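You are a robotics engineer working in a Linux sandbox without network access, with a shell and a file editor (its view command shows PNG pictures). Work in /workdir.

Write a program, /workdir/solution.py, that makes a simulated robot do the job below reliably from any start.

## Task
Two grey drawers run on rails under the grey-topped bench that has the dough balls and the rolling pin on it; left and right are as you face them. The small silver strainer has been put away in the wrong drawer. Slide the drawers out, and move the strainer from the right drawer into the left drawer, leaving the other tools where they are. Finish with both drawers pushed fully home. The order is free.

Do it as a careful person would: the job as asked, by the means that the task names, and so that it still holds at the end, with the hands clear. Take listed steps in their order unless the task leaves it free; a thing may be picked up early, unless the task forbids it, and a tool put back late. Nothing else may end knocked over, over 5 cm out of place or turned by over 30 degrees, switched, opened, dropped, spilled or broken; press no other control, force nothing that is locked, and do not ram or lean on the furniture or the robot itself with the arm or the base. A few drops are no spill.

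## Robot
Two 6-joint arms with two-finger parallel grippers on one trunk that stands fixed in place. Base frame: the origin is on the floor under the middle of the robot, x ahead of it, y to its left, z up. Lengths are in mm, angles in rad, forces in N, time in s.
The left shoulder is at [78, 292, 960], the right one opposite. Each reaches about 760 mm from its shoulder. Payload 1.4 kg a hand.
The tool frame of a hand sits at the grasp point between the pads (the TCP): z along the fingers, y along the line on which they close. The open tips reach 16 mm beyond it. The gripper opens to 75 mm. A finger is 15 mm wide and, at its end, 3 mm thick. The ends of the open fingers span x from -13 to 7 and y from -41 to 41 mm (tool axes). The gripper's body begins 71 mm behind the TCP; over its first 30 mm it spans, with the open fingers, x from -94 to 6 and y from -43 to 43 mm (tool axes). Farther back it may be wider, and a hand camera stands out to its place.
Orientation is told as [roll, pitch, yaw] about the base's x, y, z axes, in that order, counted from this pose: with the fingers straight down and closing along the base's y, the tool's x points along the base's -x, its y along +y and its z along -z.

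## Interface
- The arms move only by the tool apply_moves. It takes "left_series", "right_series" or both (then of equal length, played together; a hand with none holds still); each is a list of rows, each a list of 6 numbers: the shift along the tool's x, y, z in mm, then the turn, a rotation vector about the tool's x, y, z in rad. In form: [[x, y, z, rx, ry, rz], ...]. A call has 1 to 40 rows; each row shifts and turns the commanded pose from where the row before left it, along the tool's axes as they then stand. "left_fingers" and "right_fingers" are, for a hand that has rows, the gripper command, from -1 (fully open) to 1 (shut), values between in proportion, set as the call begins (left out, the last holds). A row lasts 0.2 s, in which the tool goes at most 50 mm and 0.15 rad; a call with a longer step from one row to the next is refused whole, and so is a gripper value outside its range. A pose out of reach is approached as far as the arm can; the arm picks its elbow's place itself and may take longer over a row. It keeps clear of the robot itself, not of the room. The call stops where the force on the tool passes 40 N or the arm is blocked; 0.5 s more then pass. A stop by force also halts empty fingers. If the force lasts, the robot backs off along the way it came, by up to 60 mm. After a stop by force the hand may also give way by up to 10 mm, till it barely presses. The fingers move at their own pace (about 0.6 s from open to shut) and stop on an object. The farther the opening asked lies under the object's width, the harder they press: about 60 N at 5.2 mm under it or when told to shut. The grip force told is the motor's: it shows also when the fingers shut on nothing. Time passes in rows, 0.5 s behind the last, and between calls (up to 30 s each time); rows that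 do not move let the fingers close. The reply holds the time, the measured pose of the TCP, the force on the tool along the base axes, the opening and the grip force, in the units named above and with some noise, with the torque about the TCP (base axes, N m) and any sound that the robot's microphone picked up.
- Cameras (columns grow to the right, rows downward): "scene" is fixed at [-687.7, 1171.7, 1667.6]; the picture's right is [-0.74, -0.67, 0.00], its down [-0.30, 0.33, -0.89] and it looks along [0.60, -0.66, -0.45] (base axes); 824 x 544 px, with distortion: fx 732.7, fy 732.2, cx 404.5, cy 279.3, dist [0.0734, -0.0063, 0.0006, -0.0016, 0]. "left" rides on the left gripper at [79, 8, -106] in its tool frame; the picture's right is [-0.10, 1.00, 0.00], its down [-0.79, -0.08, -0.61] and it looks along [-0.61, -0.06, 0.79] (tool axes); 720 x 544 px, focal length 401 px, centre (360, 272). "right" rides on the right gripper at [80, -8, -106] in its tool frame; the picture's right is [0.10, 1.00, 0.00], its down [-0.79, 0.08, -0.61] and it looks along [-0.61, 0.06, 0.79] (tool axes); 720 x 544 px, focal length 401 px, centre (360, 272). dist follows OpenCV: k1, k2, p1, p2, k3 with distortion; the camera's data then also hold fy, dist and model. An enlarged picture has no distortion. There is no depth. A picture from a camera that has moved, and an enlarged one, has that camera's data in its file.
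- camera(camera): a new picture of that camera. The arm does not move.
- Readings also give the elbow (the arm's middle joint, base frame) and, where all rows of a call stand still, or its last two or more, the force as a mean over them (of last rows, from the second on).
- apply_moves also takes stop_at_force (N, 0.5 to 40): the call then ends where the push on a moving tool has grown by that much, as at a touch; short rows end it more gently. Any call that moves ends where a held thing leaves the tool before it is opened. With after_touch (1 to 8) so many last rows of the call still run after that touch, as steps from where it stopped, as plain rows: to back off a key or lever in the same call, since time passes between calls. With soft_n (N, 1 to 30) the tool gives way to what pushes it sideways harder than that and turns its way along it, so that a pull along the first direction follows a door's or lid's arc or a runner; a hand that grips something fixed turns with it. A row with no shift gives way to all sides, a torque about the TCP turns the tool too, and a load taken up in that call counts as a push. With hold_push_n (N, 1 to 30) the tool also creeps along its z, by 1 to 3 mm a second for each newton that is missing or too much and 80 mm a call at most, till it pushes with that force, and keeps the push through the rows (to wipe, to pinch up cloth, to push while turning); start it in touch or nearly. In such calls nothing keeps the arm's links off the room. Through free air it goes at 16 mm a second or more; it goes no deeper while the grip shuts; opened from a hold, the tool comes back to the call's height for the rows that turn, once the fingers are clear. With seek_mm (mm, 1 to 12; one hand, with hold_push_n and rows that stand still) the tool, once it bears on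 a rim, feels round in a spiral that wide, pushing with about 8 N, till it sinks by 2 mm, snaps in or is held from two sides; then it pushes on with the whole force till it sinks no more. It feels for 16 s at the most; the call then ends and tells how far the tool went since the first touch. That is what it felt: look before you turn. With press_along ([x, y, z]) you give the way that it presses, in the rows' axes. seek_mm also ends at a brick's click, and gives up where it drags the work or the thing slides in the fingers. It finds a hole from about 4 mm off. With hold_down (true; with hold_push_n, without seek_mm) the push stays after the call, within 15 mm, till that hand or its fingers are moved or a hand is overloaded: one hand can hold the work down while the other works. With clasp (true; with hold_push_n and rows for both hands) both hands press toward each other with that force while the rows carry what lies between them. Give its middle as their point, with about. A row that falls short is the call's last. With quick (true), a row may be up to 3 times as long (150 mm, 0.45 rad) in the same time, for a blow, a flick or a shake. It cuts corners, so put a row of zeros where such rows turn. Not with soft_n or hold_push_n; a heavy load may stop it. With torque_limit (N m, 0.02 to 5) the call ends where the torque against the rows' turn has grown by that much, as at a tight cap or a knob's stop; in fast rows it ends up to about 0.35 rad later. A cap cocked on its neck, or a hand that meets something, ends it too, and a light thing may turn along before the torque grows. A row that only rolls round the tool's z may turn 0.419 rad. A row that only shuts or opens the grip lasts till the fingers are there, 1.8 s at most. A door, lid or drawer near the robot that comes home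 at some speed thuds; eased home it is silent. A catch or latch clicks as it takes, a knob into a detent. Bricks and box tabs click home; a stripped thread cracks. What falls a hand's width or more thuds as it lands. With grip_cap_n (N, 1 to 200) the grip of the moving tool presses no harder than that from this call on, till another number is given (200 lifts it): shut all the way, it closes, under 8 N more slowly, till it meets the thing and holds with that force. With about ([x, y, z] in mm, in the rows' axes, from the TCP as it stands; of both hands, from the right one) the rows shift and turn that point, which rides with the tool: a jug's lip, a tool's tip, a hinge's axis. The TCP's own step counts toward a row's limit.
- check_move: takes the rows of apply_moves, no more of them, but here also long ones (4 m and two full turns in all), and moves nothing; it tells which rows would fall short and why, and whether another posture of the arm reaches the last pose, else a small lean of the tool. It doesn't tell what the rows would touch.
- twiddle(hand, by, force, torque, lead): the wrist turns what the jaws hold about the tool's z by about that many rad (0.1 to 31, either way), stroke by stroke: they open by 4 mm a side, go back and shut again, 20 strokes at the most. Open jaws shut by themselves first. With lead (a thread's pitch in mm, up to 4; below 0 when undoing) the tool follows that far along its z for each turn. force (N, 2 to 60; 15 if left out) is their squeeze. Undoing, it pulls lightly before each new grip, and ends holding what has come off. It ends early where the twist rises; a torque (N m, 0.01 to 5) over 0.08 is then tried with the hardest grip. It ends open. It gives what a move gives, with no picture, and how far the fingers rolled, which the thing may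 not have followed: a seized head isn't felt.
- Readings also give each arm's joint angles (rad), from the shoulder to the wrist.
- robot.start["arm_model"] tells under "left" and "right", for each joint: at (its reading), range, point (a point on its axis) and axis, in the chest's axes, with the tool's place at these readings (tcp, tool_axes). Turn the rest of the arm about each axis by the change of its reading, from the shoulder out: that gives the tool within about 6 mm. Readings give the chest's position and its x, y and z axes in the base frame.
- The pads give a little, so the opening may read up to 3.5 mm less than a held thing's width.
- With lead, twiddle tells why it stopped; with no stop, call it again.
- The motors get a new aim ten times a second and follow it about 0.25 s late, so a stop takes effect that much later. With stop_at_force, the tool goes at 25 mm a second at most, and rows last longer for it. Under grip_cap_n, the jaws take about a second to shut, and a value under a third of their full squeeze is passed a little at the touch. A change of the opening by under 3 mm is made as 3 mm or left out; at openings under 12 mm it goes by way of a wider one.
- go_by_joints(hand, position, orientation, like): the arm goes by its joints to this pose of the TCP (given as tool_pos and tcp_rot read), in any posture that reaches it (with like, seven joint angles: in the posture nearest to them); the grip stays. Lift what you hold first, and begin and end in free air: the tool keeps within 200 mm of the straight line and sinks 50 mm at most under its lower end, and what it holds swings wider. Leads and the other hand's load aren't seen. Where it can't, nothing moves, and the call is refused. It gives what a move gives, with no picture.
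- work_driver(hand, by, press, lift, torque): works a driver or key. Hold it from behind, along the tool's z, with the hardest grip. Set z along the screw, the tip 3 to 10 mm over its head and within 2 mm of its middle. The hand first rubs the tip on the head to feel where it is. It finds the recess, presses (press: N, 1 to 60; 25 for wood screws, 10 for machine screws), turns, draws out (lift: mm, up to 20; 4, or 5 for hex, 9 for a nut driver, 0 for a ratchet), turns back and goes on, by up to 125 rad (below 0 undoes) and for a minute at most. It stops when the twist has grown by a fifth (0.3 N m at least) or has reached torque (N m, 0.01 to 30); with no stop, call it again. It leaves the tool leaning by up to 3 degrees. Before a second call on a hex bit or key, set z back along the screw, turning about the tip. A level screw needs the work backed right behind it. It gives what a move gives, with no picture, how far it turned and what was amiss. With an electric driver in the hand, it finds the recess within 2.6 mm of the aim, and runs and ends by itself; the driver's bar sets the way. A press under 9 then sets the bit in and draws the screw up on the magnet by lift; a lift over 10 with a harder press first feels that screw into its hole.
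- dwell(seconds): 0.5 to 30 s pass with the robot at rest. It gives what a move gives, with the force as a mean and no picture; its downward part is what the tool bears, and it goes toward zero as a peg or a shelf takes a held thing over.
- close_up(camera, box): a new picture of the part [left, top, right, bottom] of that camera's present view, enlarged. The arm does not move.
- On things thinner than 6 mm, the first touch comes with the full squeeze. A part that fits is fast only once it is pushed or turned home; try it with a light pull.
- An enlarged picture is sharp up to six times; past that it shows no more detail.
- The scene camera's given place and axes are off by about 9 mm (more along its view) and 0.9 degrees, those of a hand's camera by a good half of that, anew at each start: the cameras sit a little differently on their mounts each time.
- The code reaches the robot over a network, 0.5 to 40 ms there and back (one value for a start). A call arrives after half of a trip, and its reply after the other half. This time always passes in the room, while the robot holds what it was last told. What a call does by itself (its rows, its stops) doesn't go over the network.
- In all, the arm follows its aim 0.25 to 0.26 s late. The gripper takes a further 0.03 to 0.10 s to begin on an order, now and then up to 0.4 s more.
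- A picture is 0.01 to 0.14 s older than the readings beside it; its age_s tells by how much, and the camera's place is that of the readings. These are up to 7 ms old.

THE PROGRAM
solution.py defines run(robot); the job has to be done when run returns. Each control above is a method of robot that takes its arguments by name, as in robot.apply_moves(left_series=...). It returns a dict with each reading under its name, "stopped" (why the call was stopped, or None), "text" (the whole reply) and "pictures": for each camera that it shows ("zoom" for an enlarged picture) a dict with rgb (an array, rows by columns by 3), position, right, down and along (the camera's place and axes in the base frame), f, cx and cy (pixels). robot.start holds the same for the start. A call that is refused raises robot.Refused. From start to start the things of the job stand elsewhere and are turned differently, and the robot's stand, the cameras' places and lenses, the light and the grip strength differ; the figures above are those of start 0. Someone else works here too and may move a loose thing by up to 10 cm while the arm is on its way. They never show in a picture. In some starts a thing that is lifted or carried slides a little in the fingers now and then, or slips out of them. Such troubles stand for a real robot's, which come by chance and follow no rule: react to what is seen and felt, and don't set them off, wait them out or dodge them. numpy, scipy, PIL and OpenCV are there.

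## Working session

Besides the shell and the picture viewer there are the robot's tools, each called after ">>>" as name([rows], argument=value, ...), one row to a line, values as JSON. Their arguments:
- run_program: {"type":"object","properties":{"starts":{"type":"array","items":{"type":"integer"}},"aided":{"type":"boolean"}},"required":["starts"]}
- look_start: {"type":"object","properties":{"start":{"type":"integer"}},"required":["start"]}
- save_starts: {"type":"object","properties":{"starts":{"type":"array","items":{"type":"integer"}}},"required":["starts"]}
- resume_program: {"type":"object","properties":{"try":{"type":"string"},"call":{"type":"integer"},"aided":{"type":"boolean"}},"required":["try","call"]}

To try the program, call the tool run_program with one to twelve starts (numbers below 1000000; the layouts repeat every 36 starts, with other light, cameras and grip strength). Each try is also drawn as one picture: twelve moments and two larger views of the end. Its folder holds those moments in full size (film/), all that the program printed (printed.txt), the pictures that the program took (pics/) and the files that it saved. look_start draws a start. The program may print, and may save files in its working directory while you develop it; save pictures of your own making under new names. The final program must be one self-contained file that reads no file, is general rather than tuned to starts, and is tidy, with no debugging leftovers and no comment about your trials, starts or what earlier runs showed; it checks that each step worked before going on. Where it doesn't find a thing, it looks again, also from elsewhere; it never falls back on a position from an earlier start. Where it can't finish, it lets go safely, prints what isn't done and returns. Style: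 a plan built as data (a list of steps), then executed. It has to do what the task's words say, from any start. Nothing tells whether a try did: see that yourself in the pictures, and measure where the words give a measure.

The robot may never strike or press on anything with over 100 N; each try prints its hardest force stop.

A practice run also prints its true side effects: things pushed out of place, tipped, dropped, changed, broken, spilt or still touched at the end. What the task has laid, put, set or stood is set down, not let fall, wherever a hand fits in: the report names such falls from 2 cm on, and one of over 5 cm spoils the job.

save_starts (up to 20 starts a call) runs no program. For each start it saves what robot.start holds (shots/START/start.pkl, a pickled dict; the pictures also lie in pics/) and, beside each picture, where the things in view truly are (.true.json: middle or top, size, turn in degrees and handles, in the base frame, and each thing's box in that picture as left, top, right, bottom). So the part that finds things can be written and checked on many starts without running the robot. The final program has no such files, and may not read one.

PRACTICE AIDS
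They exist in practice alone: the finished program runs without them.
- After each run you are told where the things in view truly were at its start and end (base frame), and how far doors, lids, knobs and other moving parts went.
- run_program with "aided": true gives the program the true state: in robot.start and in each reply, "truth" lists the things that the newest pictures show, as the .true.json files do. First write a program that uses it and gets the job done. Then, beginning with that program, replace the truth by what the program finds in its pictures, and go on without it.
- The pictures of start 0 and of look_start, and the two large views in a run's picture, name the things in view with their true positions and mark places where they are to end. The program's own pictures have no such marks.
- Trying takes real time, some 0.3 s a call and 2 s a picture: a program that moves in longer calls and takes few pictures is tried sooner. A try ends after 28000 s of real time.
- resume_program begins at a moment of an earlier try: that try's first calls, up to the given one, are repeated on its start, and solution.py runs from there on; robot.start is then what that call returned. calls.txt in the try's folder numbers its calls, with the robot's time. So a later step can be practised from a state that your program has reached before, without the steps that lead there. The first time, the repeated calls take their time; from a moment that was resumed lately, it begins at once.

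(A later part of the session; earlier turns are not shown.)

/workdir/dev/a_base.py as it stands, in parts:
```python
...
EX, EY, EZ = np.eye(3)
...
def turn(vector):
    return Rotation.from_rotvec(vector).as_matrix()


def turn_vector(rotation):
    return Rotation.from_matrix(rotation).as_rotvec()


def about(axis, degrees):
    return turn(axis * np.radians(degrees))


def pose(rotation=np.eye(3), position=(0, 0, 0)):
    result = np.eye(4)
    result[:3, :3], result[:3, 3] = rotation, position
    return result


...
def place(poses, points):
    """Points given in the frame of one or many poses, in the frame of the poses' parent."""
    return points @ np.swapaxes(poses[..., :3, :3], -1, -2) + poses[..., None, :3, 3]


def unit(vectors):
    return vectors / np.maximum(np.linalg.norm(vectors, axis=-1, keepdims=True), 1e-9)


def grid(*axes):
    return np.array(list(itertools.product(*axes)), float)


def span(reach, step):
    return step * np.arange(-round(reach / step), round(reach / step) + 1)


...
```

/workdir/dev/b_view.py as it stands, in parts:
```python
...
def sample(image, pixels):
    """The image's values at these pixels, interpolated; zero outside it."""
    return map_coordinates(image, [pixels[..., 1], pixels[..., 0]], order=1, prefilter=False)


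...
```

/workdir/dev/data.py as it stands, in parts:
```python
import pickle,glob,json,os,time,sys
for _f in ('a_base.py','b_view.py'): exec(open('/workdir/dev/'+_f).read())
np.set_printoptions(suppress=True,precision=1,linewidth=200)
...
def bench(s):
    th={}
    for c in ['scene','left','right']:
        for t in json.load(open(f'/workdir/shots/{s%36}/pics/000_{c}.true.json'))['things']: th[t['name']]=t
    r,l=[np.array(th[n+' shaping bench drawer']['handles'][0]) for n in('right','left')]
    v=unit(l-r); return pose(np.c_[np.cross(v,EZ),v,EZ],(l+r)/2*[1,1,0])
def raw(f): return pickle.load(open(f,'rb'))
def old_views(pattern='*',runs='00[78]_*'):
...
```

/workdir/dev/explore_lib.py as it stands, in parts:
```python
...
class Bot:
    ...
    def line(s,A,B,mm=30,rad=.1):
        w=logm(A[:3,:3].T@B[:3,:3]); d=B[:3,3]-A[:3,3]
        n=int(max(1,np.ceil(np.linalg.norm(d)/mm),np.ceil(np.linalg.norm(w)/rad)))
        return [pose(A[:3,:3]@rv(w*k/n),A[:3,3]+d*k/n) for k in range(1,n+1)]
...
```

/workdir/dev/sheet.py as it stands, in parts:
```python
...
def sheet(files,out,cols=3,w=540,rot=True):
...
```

View /workdir/pics/a.png

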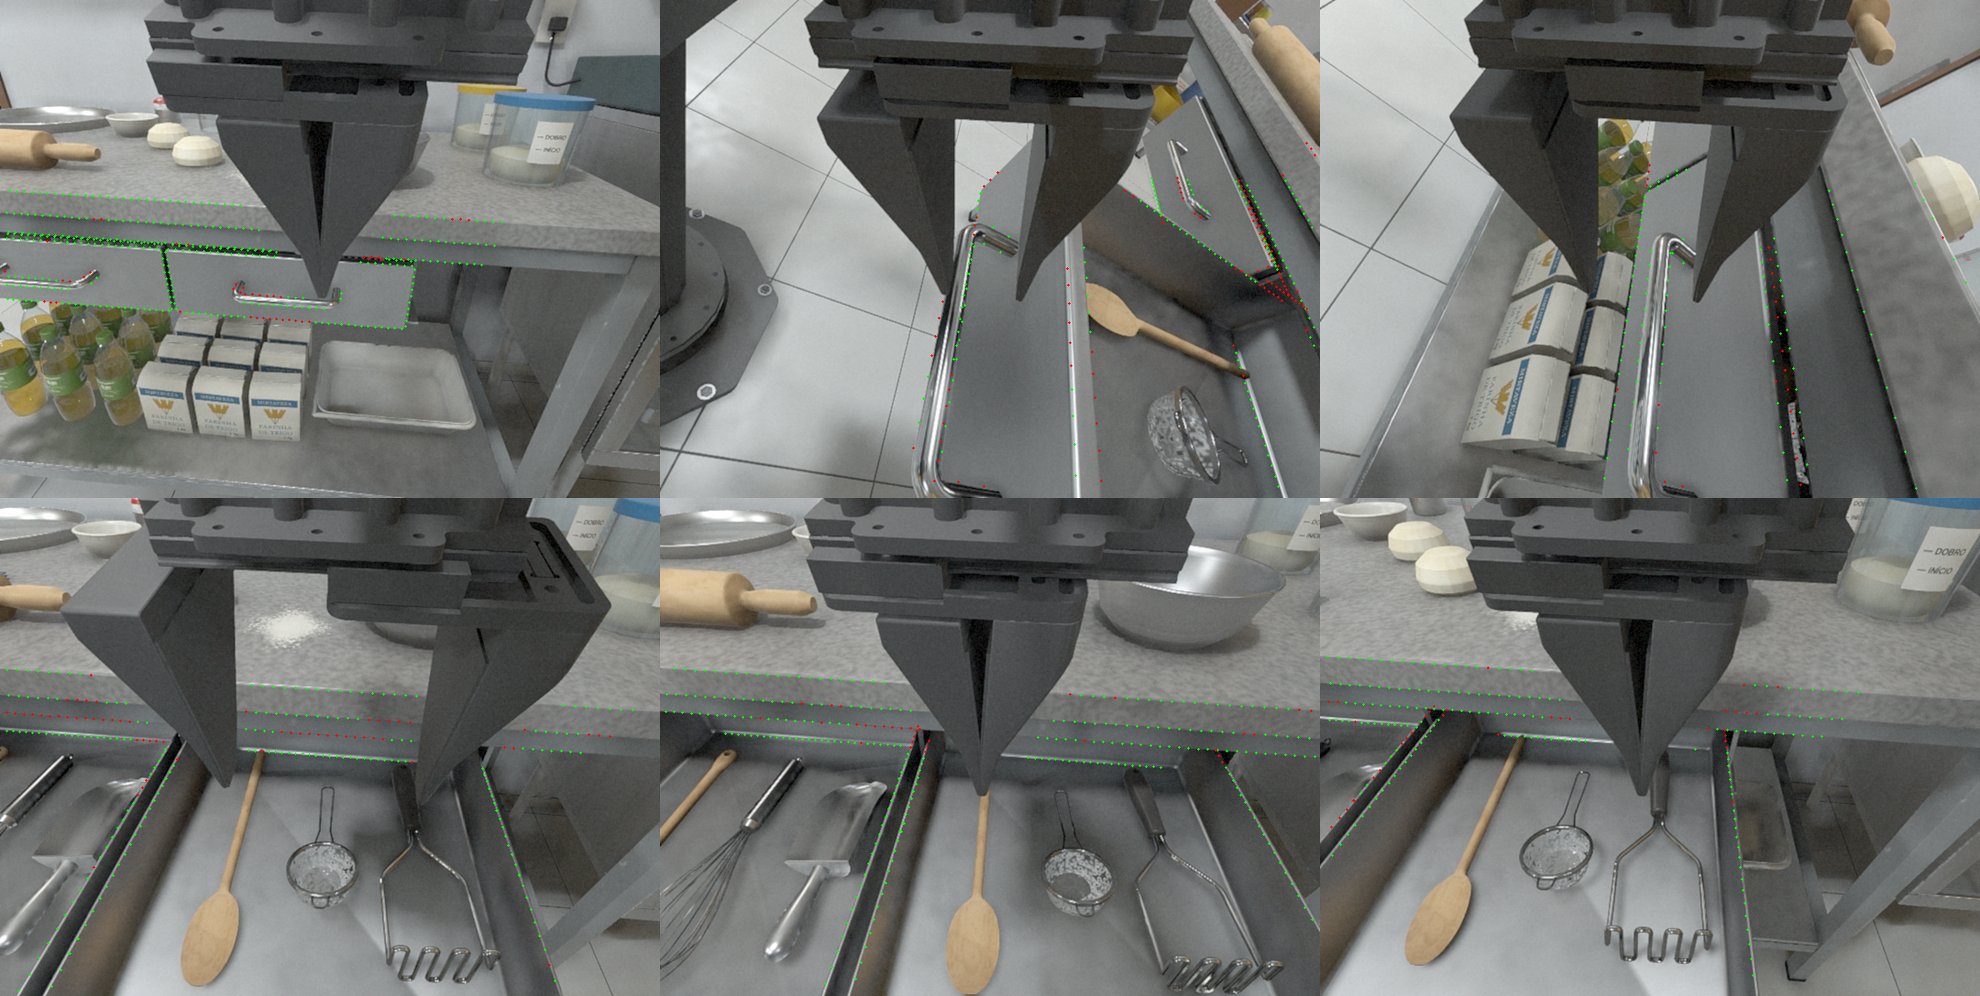

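```bash
cd /workdir/dev; cat > c_bench.py <<'E'

# ---------------------------------------------------------------------------------------------
# The bench. Its frame lies on the floor midway between the two shut handles, with x into the
# bench and y to the left. A drawer's own frame lies under its handle and slides with it.
# ---------------------------------------------------------------------------------------------

SIDE = {"left": 1, "right": -1}
SHUT = {"left": 0.0, "right": 0.0}
DRAWER_Y, TRAVEL = 180.0, 320.0
BAR_Z, BAR_RADIUS = 749.0, 6.0
FLOOR_Z, RIM_Z, FRONT_TOP_Z = 696.0, 776.0, 798.0
INSIDE_FRONT, INSIDE_BACK, INSIDE_HALF = 53.0, 450.0, 170.0

# Straight edges: start, axis, length, and how far to one side of it a round bar's outline lies.
BENCH_EDGES = [((13, -450, 880), 1, 900, 0), ((17, -450, 847), 1, 900, 0),
               ((38, -450, 807), 1, 900, 0)]
DRAWER_EDGES = [((37, -177, FRONT_TOP_Z), 1, 354, 0), ((51, -177, FRONT_TOP_Z), 1, 354, 0),
                ((37, -177, 687.5), 1, 354, 0), ((443, -150, FLOOR_Z), 1, 300, 0),
                ((452, -150, RIM_Z), 1, 300, 0),
                *[((37, y, 688), 2, 110, 0) for y in (-177, 177)],
                *[((70, y, RIM_Z), 0, 360, 0) for y in (-170.5, 170.5)],
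                *[((0, -60, BAR_Z), 1, 120, side * BAR_RADIUS) for side in (-1, 1)],
                *[((10, y, BAR_Z), 0, 26, side * BAR_RADIUS) for y in (-71, 71) for side in (-1, 1)]]

# Solids, as boxes between two corners.
BENCH_BOXES = [((14, -2000, 847), (900, 2000, 880)), ((38, -2000, 807), (900, 2000, 850)),
               ((70, -2000, 880), (900, 2000, 1010))]
DRAWER_BOXES = [((37, -177, 688), (INSIDE_FRONT, 177, FRONT_TOP_Z)),
                ((INSIDE_FRONT, -170, 688), (INSIDE_BACK, 170, FLOOR_Z)),
                ((INSIDE_BACK - 2, -173, 688), (INSIDE_BACK + 5, 173, RIM_Z)),
                *[((INSIDE_FRONT, y - 3, 688), (INSIDE_BACK, y + 3, RIM_Z)) for y in (-170, 170)]]


def drawer_origin(name, slides):
    return np.array([-slides[name], DRAWER_Y * SIDE[name], 0.0])


def room_boxes(slides):
    drawers = [np.array(DRAWER_BOXES) + drawer_origin(name, slides) for name in SIDE]
    return np.concatenate([BENCH_BOXES, *drawers])


def in_sight(points, eye, slides):
    """Whether no part of the bench hides each point from the eye."""
    boxes = np.delete(room_boxes(slides), 2, axis=0)
    sight = (points - eye)[..., None, :] + 1e-9
    near, far = (boxes[:, 0] + 2.5 - eye) / sight, (boxes[:, 1] - 2.5 - eye) / sight
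    enter, leave = np.minimum(near, far).max(-1), np.maximum(near, far).min(-1)
    return ~((enter < leave) & (enter < 1) & (leave > 0)).any(-1)


def edge_points(eye, slides):
    """Points on the edges in sight, their edge's axis, and their drawer's side or zero."""
    parts = [(BENCH_EDGES, np.zeros(3), 0)]
    parts += [(DRAWER_EDGES, drawer_origin(name, slides), side) for name, side in SIDE.items()]
    rows = []
    for edges, origin, owner in parts:
        for start, axis, length, aside in edges:
            way = np.eye(3)[axis]
            points = origin + start + np.arange(5, length, 10)[:, None] * way
            points += aside * unit(np.cross(way, points - eye))
            rows.append(np.c_[points, np.tile((axis, owner), (len(points), 1))])
    rows = np.concatenate(rows)
    rows = rows[in_sight(rows[:, :3], eye, slides)]
    return rows[:, :3], rows[:, 3].astype(int), rows[:, 4].astype(int)


def line_planes(view):
    """For each line of a picture, the normal of its plane through the camera, and its length."""
    rays = view.rays(view.lines)
    lengths = np.linalg.norm(view.lines[:, 1] - view.lines[:, 0], axis=-1)
    return unit(np.cross(rays[:, 0], rays[:, 1])), lengths


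def square_up(view, guess, yaw_reach):
    """The camera's rotation near a guess in which most lines run along the three axes."""
    normals, lengths = line_planes(view)
    long = np.argsort(-lengths)[:120]
    leans = turn(np.radians(grid(span(9, 1), span(9, 1), (0,))))
    yaws = turn(np.radians(span(yaw_reach, 1))[:, None] * EZ)
    tries = (yaws[:, None] @ leans @ guess).reshape(-1, 3, 3)
    off = np.abs(tries @ normals[long].T).min(1)
    rotation = tries[np.argmax(np.maximum(1 - (off / 0.03) ** 2, 0) @ lengths[long])]
    for width in (0.015, 0.01, 0.006, 0.004, 0.004):
        turned = normals @ rotation.T
        axes = np.eye(3)[np.abs(turned).argmin(1)]
        off = (turned * axes).sum(-1)
        weight = lengths * np.exp(-0.25 * (off / width) ** 2)
        rotation = turn(fit_step(np.cross(turned, axes), off, weight, np.ones(3))) @ rotation
    return rotation


def edge_scorer(view, rotation, blur):
    """A function that tells how well edge points meet the picture's lines from many places."""
    normals, _ = line_planes(view)
    maps = []
    for axis in range(3):
        blank = np.ones(view.grey.shape, np.uint8)
        lines = view.lines[np.abs(normals @ rotation[axis]) < 0.03]
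        cv2.polylines(blank, lines.round().astype(np.int32), False, 0)
        distance = np.minimum(cv2.distanceTransform(blank, cv2.DIST_L2, 3), 100)
        maps.append((np.exp(-0.5 * (distance / blur) ** 2) - 0.45) * view.clear)

    def score(points, axes, eyes):
        return sum(sample(maps[axis], view.pixels(pose(rotation), points[axes == axis] - eyes[:, None])).sum(-1)
                   for axis in range(3))
    return score


@dataclass
class Fix:
    """A camera's pose in the bench frame, the drawers' slides, and how well the edges agree."""
    camera: np.ndarray
    slides: dict
    met: dict
    share: float

    @property
    def good(self):
        return self.share > 0.5 and sum(self.met.values()) > 60


def fit_edges(view, guess, slides, slide_doubt):
    """Moves the camera from its guessed pose, and slides the drawers, till the edges fit."""
    score = edge_scorer(view, guess[:3, :3], 2.5)
    slides, eye = dict(slides), guess[:3, 3]
    for _ in range(2):
        for name, side in SIDE.items():
            points, axes, owners = edge_points(eye, slides)
            more = span(slide_doubt[name], 2)
            own = (owners == side) & (axes != 0)
            gain = score(points[own], axes[own], eye + more[:, None] * EX) - np.abs(more) / 10
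            slides[name] += more[np.argmax(gain)]
        shifts = grid(*[span(10, 2.5)] * 3)
        gain = score(*edge_points(eye, slides)[:2], guess[:3, 3] + shifts)
        eye = guess[:3, 3] + shifts[np.argmax(gain - 0.1 * (shifts ** 2).sum(-1))]

    camera = pose(guess[:3, :3], eye)
    starts, lengths = view.lines[:, 0], line_planes(view)[1]
    ways = unit(view.lines[:, 1] - starts)
    across = ways[:, ::-1] * (1, -1)
    for width in (3, 3, 2, 2, 1.5, 1.5):
        points, axes, owners = edge_points(camera[:3, 3], slides)
        pixels = view.pixels(camera, points)
        shown = sample(view.clear, pixels) > 0.5
        points, axes, owners, pixels = points[shown], axes[shown], owners[shown], pixels[shown]
        heading = unit(view.pixels(camera, points + np.eye(3)[axes]) - pixels)
        along, off = [((pixels[:, None] - starts) * way).sum(-1) for way in (ways, across)]
        beside = (along > -3) & (along < lengths + 3) & (np.abs(heading @ across.T) < 0.03 + 1.5 / lengths)
        off = np.where(beside, off, 99)
        nearest = np.abs(off).argmin(1)
        off = off[np.arange(len(off)), nearest]
        motions = [-axis for axis in np.eye(3)]
        motions += [-np.cross(axis, points - camera[:3, 3]) / 1000 for axis in np.eye(3)]
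        motions += [-EX * (owners == side)[:, None] for side in SIDE.values()]
        rates = np.transpose([((view.pixels(camera, points + motion) - pixels) * across[nearest]).sum(-1)
                              for motion in motions])
        gone = np.r_[camera[:3, 3] - guess[:3, 3], 1000 * turn_vector(camera[:3, :3] @ guess[:3, :3].T), 0, 0]
        doubt = np.r_[4, 4, 4, 2, 2, 2, [min(slide_doubt[name], 3) + 0.01 for name in SIDE]]
        step = fit_step(rates, off, np.exp(-0.25 * (off / width) ** 2) / 3, doubt, gone)
        camera = pose(turn(step[3:6] / 1000) @ camera[:3, :3], camera[:3, 3] + step[:3])
        slides = {name: slides[name] + more for name, more in zip(SIDE, step[6:])}
    close = np.abs(off) < 2
    met = {name: int((close & (owners == side) & (axes != 0)).sum()) for name, side in SIDE.items()}
    return Fix(camera, slides, {**met, "rest": int(close.sum()) - sum(met.values())},
               close.sum() / max(len(close), 1))


def find_bench(view):
    """Searches a picture for the two shut drawers. Returns the fix and the bench's pose."""
    read = view.tool @ view.mount
    squared = square_up(view, read[:3, :3], 45)
    found = []
    for quarter in (-90, 0, 90):
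        rotation = about(EZ, quarter) @ squared
        if rotation[0, 2] < 0.2:
            continue
        height = view.tool[2, 3] + (rotation @ view.mount[:3, :3].T @ view.mount[:3, 3])[2]
        eyes = grid(np.arange(-750, -140, 8), span(800, 10), (height,))
        points, axes, _ = edge_points(np.array([-350, 0, height]), SHUT)
        score = edge_scorer(view, rotation, 5)(points[::2], axes[::2], eyes)
        found.append(fit_edges(view, pose(rotation, eyes[np.argmax(score)]), SHUT, SHUT))
    return max(found, key=lambda fix: fix.share * (fix.met["left"] + fix.met["right"]))
E
cat >> a_base.py <<'E'


def fit_step(rates, misses, weights, doubt, gone=0.0):
    """The least-squares step that undoes the misses, each unknown being held to its guess."""
    weighted = rates * weights[:, None]
    return -np.linalg.solve(weighted.T @ weighted + np.diag(doubt ** -2.0),
                            weighted.T @ (misses * weights) + gone / doubt ** 2)
E
sed -i "s/for _f in ('a_base.py','b_view.py')/for _f in ('a_base.py','b_view.py','c_bench.py')/" data.py
cat > t12.py <<'E'
exec(open('data.py').read())
D,CAM=raw('ba.pkl')
for v in old_views('*home'):
    t=time.time(); f=find_bench(v); t=time.time()-t
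    T=f.camera@np.linalg.inv(v.mount); Tt=np.linalg.inv(v.B)@v.tool
    print(v.name,v.B[:2,3],T[:3,3]-Tt[:3,3],np.degrees(turn_vector(T[:3,:3]@Tt[:3,:3].T)),f.met,round(f.share,2),round(t,1))
E
OMP_NUM_THREADS=1 python3 t12.py
```

```text
007_start2/v_left_home [581.5 369. ] [-1.   2.5  1.4] [-0.1  0.6 -1.2] {'left': 80, 'right': 60, 'rest': 90} 0.91 0.9
007_start2/v_right_home [581.5 369. ] [ 17.3 357.    3.3] [-2.7 -4.4 -2.8] {'left': 65, 'right': 12, 'rest': 118} 0.55 0.7
008_start0/v_left_home [572.  50.] [-1.3  0.8  0. ] [-1.7  0.1  8. ] {'left': 124, 'right': 72, 'rest': 158} 0.88 0.4
008_start0/v_right_home [572.  50.] [-0.7  2.2  1.3] [-0.1 -0.6 -0. ] {'left': 65, 'right': 119, 'rest': 153} 0.89 0.5
008_start10/v_left_home [622.   0.] [-1.2  1.4  1. ] [ 1.3  0.3 -3.3] {'left': 107, 'right': 109, 'rest': 154} 0.83 0.5
008_start10/v_right_home [622.   0.] [-0.8 -0.1  0.1] [-0.3 -0.3 -1.2] {'left': 96, 'right': 105, 'rest': 149} 0.88 0.4
008_start12/v_left_home [522. 100.] [-1.4 -6.5  1.3] [-1.2 -0.1  1.1] {'left': 124, 'right': 110, 'rest': 179} 0.87 0.4
008_start12/v_right_home [522. 100.] [-3.3 -2.3  0. ] [ 0.3  0.6 -1.2] {'left': 26, 'right': 127, 'rest': 124} 0.9 0.4
008_start13/v_left_home [572.   0.] [-0.1 -1.4  2.4] [-1.2 -0.9  2.2] {'left': 126, 'right': 71, 'rest': 152} 0.88 0.6
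008_start13/v_right_home [572.   0.] [-0.8  0.5  0.8] [-2.  -0.8  2.2] {'left': 90, 'right': 104, 'rest': 143} 0.82 0.4
008_start15/v_left_home [622. 100.] [-1.1 -3.2  7.4] [-2.8 -3.7  0.5] {'left': 135, 'right': 126, 'rest': 195} 0.85 0.5
008_start15/v_right_home [622. 100.] [-3.2 -3.6 -4.3] [0.6 3.5 0.4] {'left': 55, 'right': 82, 'rest': 112} 0.81 0.4
008_start16/v_left_home [522.  50.] [-2.  -1.3  4.7] [-0.9 -2.4  2.3] {'left': 135, 'right': 62, 'rest': 171} 0.86 0.4
008_start16/v_right_home [522.  50.] [1.8 6.8 5. ] [ 2.7 -3.5 -0.6] {'left': 46, 'right': 136, 'rest': 153} 0.9 0.5
008_start20/v_left_home [672. -50.] [-1.4 -0.1  0. ] [1.6 0.7 1.3] {'left': 110, 'right': 82, 'rest': 133} 0.87 0.5
008_start20/v_right_home [672. -50.] [-2.1  5.4  6.8] [-1.1 -3.2  1.5] {'left': 112, 'right': 120, 'rest': 183} 0.83 0.4
008_start3/v_left_home [572.  50.] [-2.6  1.  -0.7] [-1.4  1.6  1.2] {'left': 127, 'right': 100, 'rest': 173} 0.89 0.5
008_start3/v_right_home [572.  50.] [-1.7  0.8 -0.2] [ 1.6  0.8 -0.2] {'left': 69, 'right': 129, 'rest': 154} 0.93 0.5
008_start4/v_left_home [522.  50.] [-3.  -1.6  3.9] [-1.5 -1.5 -2.6] {'left': 140, 'right': 98, 'rest': 190} 0.91 0.4
008_start4/v_right_home [522.  50.] [-0.8  1.8  3.3] [-1.7 -1.3 -0.1] {'left': 42, 'right': 139, 'rest': 148} 0.94 0.4
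008_start5/v_left_home [622. 100.] [-3.1  3.4 -5.1] [-0.5  3.8 -0.3] {'left': 94, 'right': 132, 'rest': 171} 0.89 0.4
008_start5/v_right_home [622. 100.] [0.2 1.7 1. ] [-0.8 -0.2  1. ] {'left': 57, 'right': 89, 'rest': 122} 0.78 0.4
008_start6/v_left_home [572.   0.] [ 0.9  0.4 -0.9] [ 2.   0.1 -1.5] {'left': 135, 'right': 79, 'rest': 168} 0.9 0.6
008_start6/v_right_home [572.   0.] [-1.4  0.4 -2.1] [1.8 1.9 0.6] {'left': 91, 'right': 116, 'rest': 157} 0.87 0.4
008_start8/v_left_home [622.  50.] [-3.5  4.6 -4.6] [ 2.1  3.8 -0.8] {'left': 88, 'right': 107, 'rest': 156} 0.81 0.4
008_start8/v_right_home [622.  50.] [-0.6  1.6  2. ] [-0.8 -0.4  1.6] {'left': 75, 'right': 124, 'rest': 144} 0.86 0.5
```

```bash
cd /workdir/dev; cat > t13.py <<'E'
exec(open('data.py').read())
D,CAM=raw('ba.pkl')
def truth_pose(v):
    t=v.truth.get('tea strainer')
    if t is None: return None
    return np.linalg.inv(v.B)@pose(about(EZ,t['yaw']),np.r_[t['centre'][:2],696])
if __name__=='__main__':
  ims=[]
  for v in old_views('right_*'):
    if v.name not in CAM or not any(k in v.name for k in('start10/','start6/','start13/','start8/')) or not('top' in v.name or 'handle' in v.name): continue
    S=truth_pose(v)
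    if S is None: continue
    print(v.name,{k:x for k,x in v.truth['tea strainer'].items() if k!='box'})
    C=CAM[v.name]; q=v.pixels(C,place(S,np.array([[0,0,20.]])))[0]
    M=np.array([[3,0,240-3*q[0]],[0,3,240-3*q[1]]])
    im=cv2.warpAffine((255*(v.rgb/255.)**.7).astype(np.uint8),M,(480,480),flags=cv2.INTER_CUBIC)
    ims.append(im)
  from sheet import sheet
  sheet(ims,'../pics/a.png',4,480)
E
python3 t13.py
```

```text
008_start10/v_right_left_handle {'name': 'tea strainer', 'centre': [592.0, -179.0, 720.0], 'size': [184.0, 65.0, 47.0], 'yaw': -178.0, 'tilt': 3, 'foot_top_z': [694.0, 745.0], 'handles': [[632.0, -178.0, 710.0]]}
008_start10/v_right_top_c {'name': 'tea strainer', 'centre': [592.0, -179.0, 720.0], 'size': [184.0, 65.0, 47.0], 'yaw': -178.0, 'tilt': 3, 'foot_top_z': [694.0, 745.0], 'handles': [[632.0, -178.0, 710.0]]}
008_start10/v_right_top_l {'name': 'tea strainer', 'centre': [592.0, -179.0, 720.0], 'size': [184.0, 65.0, 47.0], 'yaw': -178.0, 'tilt': 3, 'foot_top_z': [694.0, 745.0], 'handles': [[632.0, -178.0, 710.0]]}
008_start10/v_right_top_r {'name': 'tea strainer', 'centre': [592.0, -179.0, 720.0], 'size': [184.0, 65.0, 47.0], 'yaw': -178.0, 'tilt': 3, 'foot_top_z': [694.0, 745.0], 'handles': [[632.0, -178.0, 710.0]]}
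008_start13/v_right_left_handle {'name': 'tea strainer', 'centre': [539.0, -179.0, 720.0], 'size': [184.0, 65.0, 47.0], 'yaw': -178.0, 'tilt': 3, 'foot_top_z': [694.0, 745.0], 'handles': [[579.0, -178.0, 710.0]]}
008_start13/v_right_top_c {'name': 'tea strainer', 'centre': [539.0, -179.0, 720.0], 'size': [184.0, 65.0, 47.0], 'yaw': -178.0, 'tilt': 3, 'foot_top_z': [694.0, 745.0], 'handles': [[579.0, -178.0, 710.0]]}
008_start13/v_right_top_l {'name': 'tea strainer', 'centre': [539.0, -179.0, 720.0], 'size': [184.0, 65.0, 47.0], 'yaw': -178.0, 'tilt': 3, 'foot_top_z': [694.0, 745.0], 'handles': [[579.0, -178.0, 710.0]]}
008_start13/v_right_top_r {'name': 'tea strainer', 'centre': [539.0, -179.0, 720.0], 'size': [184.0, 65.0, 47.0], 'yaw': -178.0, 'tilt': 3, 'foot_top_z': [694.0, 745.0], 'handles': [[579.0, -178.0, 710.0]]}
008_start6/v_right_left_handle {'name': 'tea strainer', 'centre': [457.0, -170.0, 720.0], 'size': [184.0, 65.0, 47.0], 'yaw': -7.0, 'tilt': 3, 'foot_top_z': [694.0, 745.0], 'handles': [[417.0, -165.0, 710.0]]}
008_start6/v_right_top_c {'name': 'tea strainer', 'centre': [457.0, -170.0, 720.0], 'size': [184.0, 65.0, 47.0], 'yaw': -7.0, 'tilt': 3, 'foot_top_z': [694.0, 745.0], 'handles': [[417.0, -165.0, 710.0]]}
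008_start6/v_right_top_l {'name': 'tea strainer', 'centre': [457.0, -170.0, 720.0], 'size': [184.0, 65.0, 47.0], 'yaw': -7.0, 'tilt': 3, 'foot_top_z': [694.0, 745.0], 'handles': [[417.0, -165.0, 710.0]]}
008_start6/v_right_top_r {'name': 'tea strainer', 'centre': [457.0, -170.0, 720.0], 'size': [184.0, 65.0, 47.0], 'yaw': -7.0, 'tilt': 3, 'foot_top_z': [694.0, 745.0], 'handles': [[417.0, -165.0, 710.0]]}
008_start8/v_right_left_handle {'name': 'tea strainer', 'centre': [562.0, -126.0, 720.0], 'size': [184.0, 65.0, 47.0], 'yaw': -5.0, 'tilt': 3, 'foot_top_z': [694.0, 745.0], 'handles': [[522.0, -123.0, 710.0]]}
008_start8/v_right_top_c {'name': 'tea strainer', 'centre': [562.0, -126.0, 720.0], 'size': [184.0, 65.0, 47.0], 'yaw': -5.0, 'tilt': 3, 'foot_top_z': [694.0, 745.0], 'handles': [[522.0, -123.0, 710.0]]}
008_start8/v_right_top_l {'name': 'tea strainer', 'centre': [562.0, -126.0, 720.0], 'size': [184.0, 65.0, 47.0], 'yaw': -5.0, 'tilt': 3, 'foot_top_z': [694.0, 745.0], 'handles': [[522.0, -123.0, 710.0]]}
008_start8/v_right_top_r {'name': 'tea strainer', 'centre': [562.0, -126.0, 720.0], 'size': [184.0, 65.0, 47.0], 'yaw': -5.0, 'tilt': 3, 'foot_top_z': [694.0, 745.0], 'handles': [[522.0, -123.0, 710.0]]}
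```

View /workdir/pics/a.png

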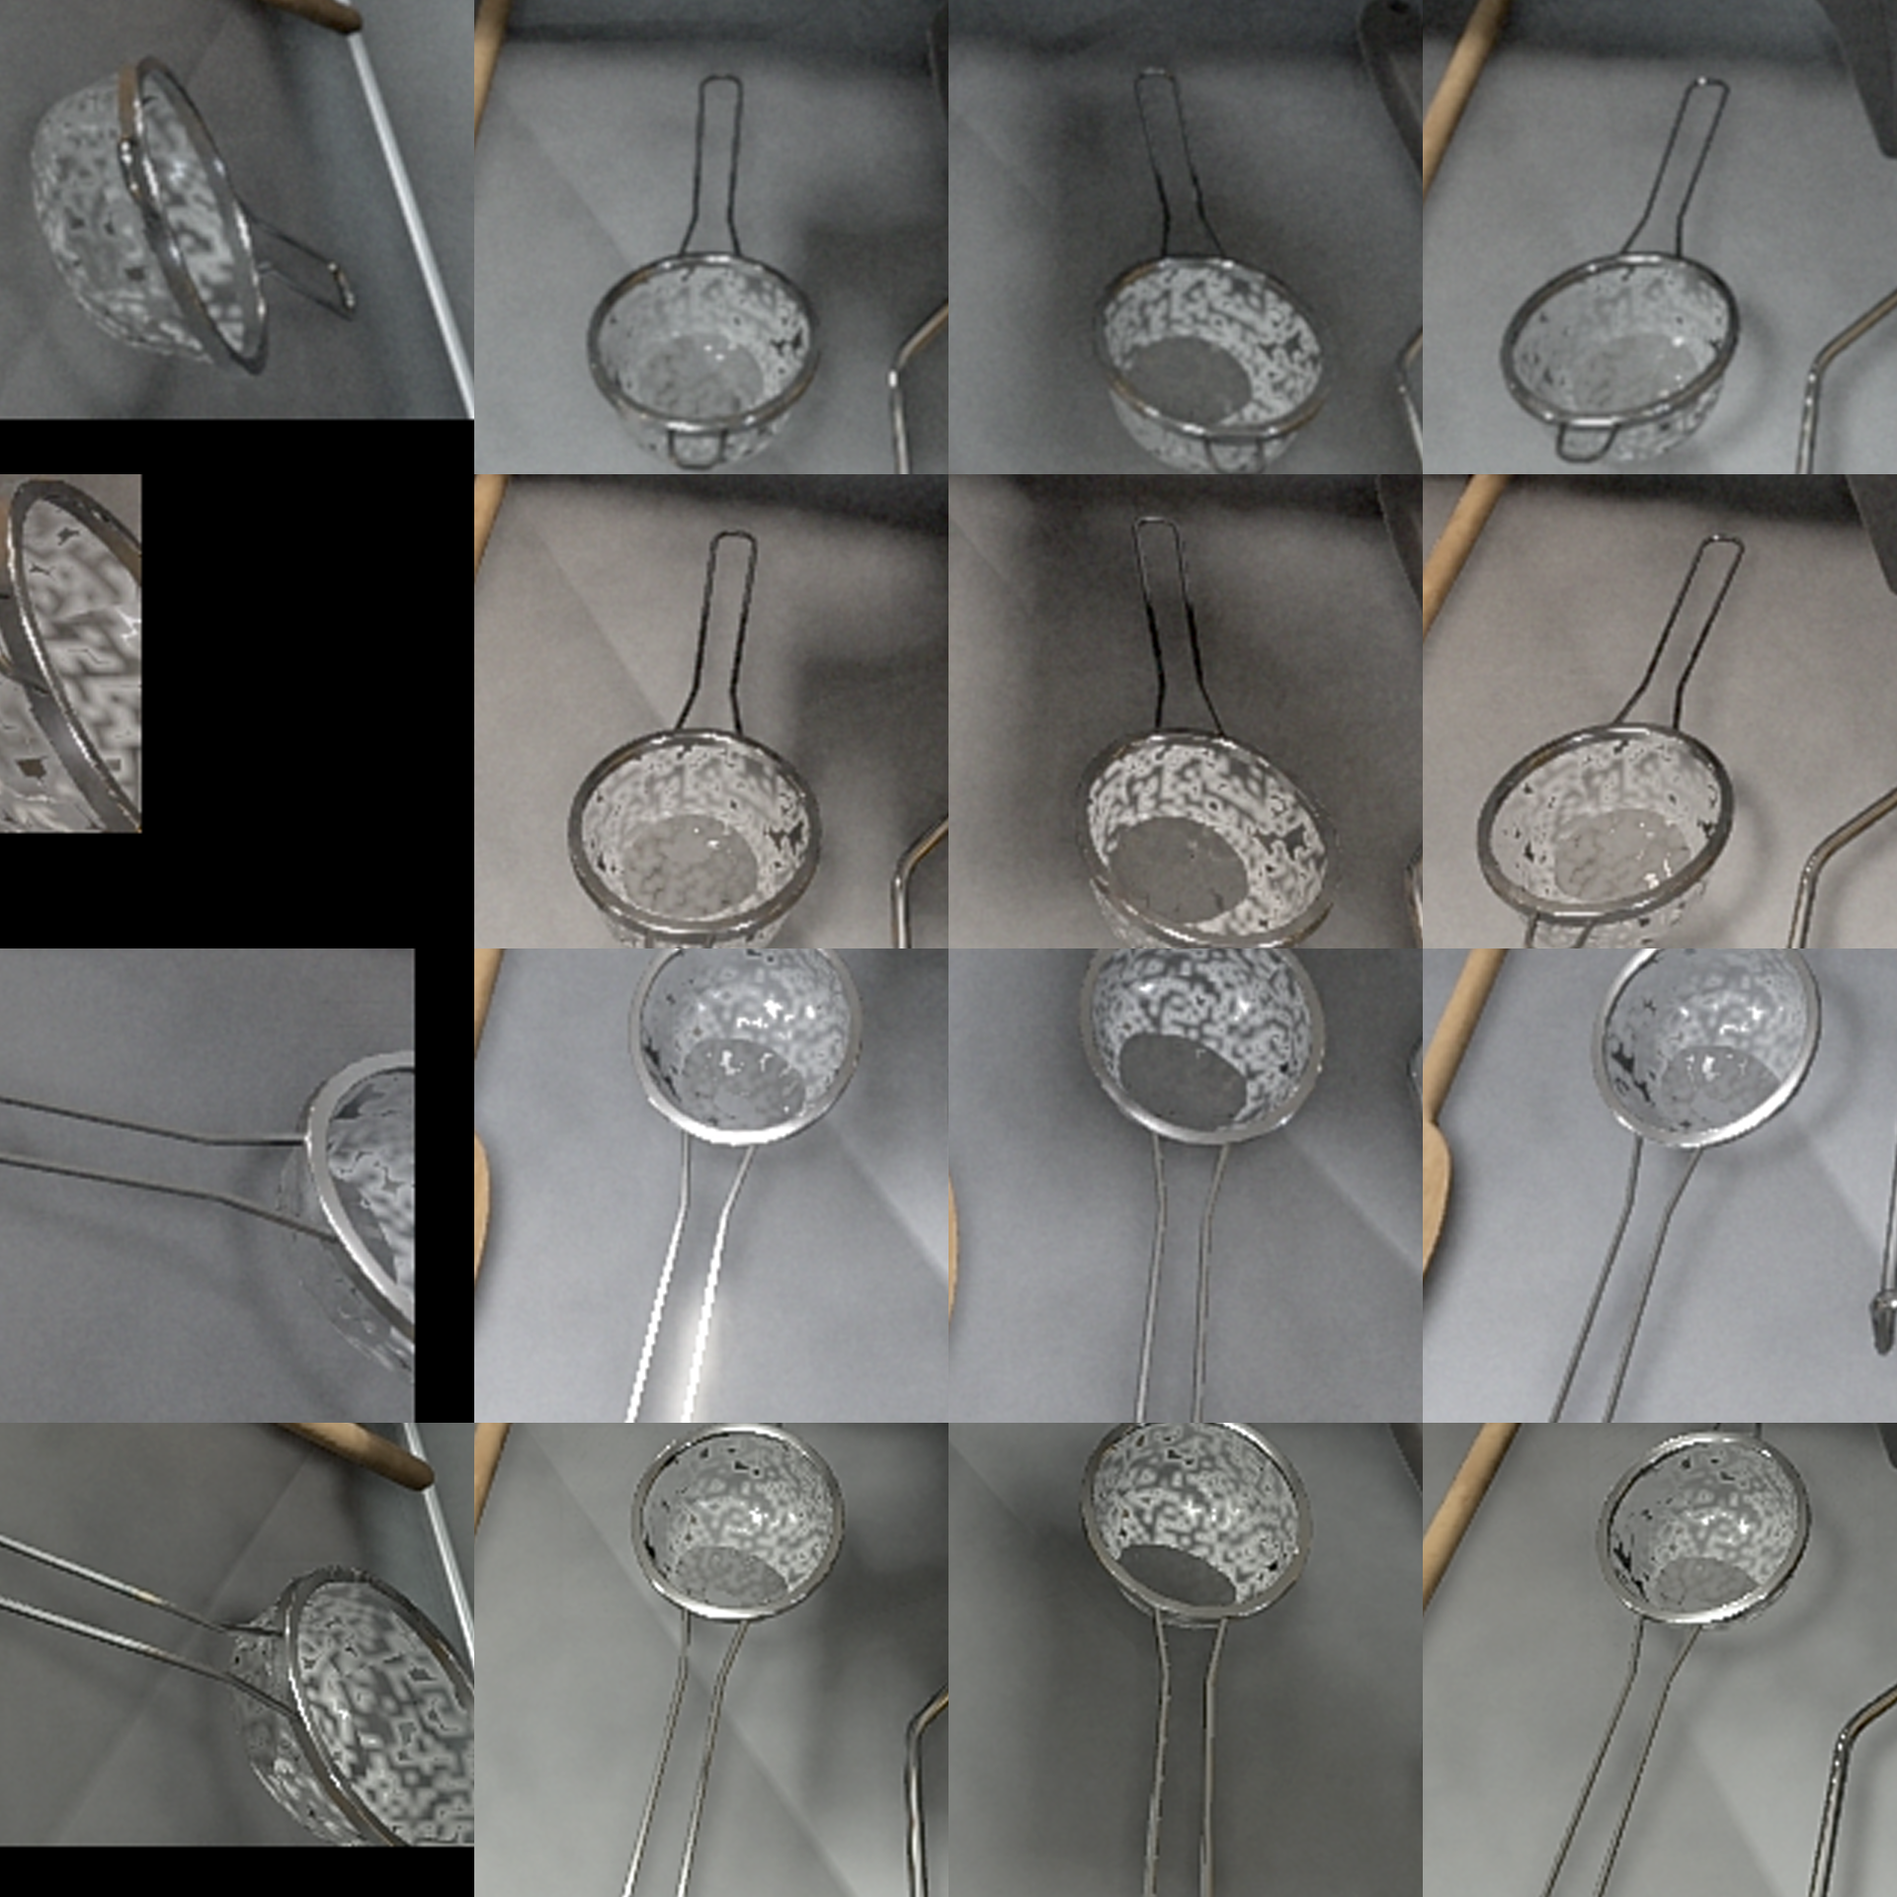

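```bash
cd /workdir/dev; cat > t14.py <<'E'
exec(open('t13.py').read().split("if __name__")[0])
V=[v for v in old_views('right_*') if v.name in CAM and ('top' in v.name or 'handle' in v.name) and truth_pose(v) is not None]
A,Bv=np.meshgrid(np.arange(-110,110,.25),np.arange(45,-45,-.25)); out=[]
for dz,pitch in ((24.3,14.4),(22,14.4),(26.5,14.4),(24.3,12.5)):
    acc=[0,0]
    for v in V:
        S=truth_pose(v)@pose(about(EY,-pitch),(0,0,dz)); q=v.pixels(CAM[v.name],place(S,np.stack([A,Bv,0*A],-1).reshape(-1,3))).reshape(*A.shape,2)
        r=np.abs(cv2.GaussianBlur(v.light,(0,0),2.)-v.light)
        k=int(S[0,0]>0); acc[k]=acc[k]+np.tanh(sample(r*v.clear,q)/.06)
    row=[]
    for a in acc:
        im=cv2.applyColorMap((255*a/a.max()).astype(np.uint8),cv2.COLORMAP_INFERNO)
        for x in range(-100,101,20): cv2.line(im,((x+110)*4,0),((x+110)*4,12),(255,255,255)); cv2.putText(im,str(x),((x+110)*4-8,25),0,.4,(255,255,255))
        for y in range(-40,41,10): cv2.putText(im,'-%d'%abs(y),(0,(45-y)*4+4),0,.4,(255,255,255))
        row.append(im)
    out.append(np.hstack(row))
cv2.imwrite('../pics/a.png',np.vstack(out))
E
python3 t14.py
```

```text
(no output)
```

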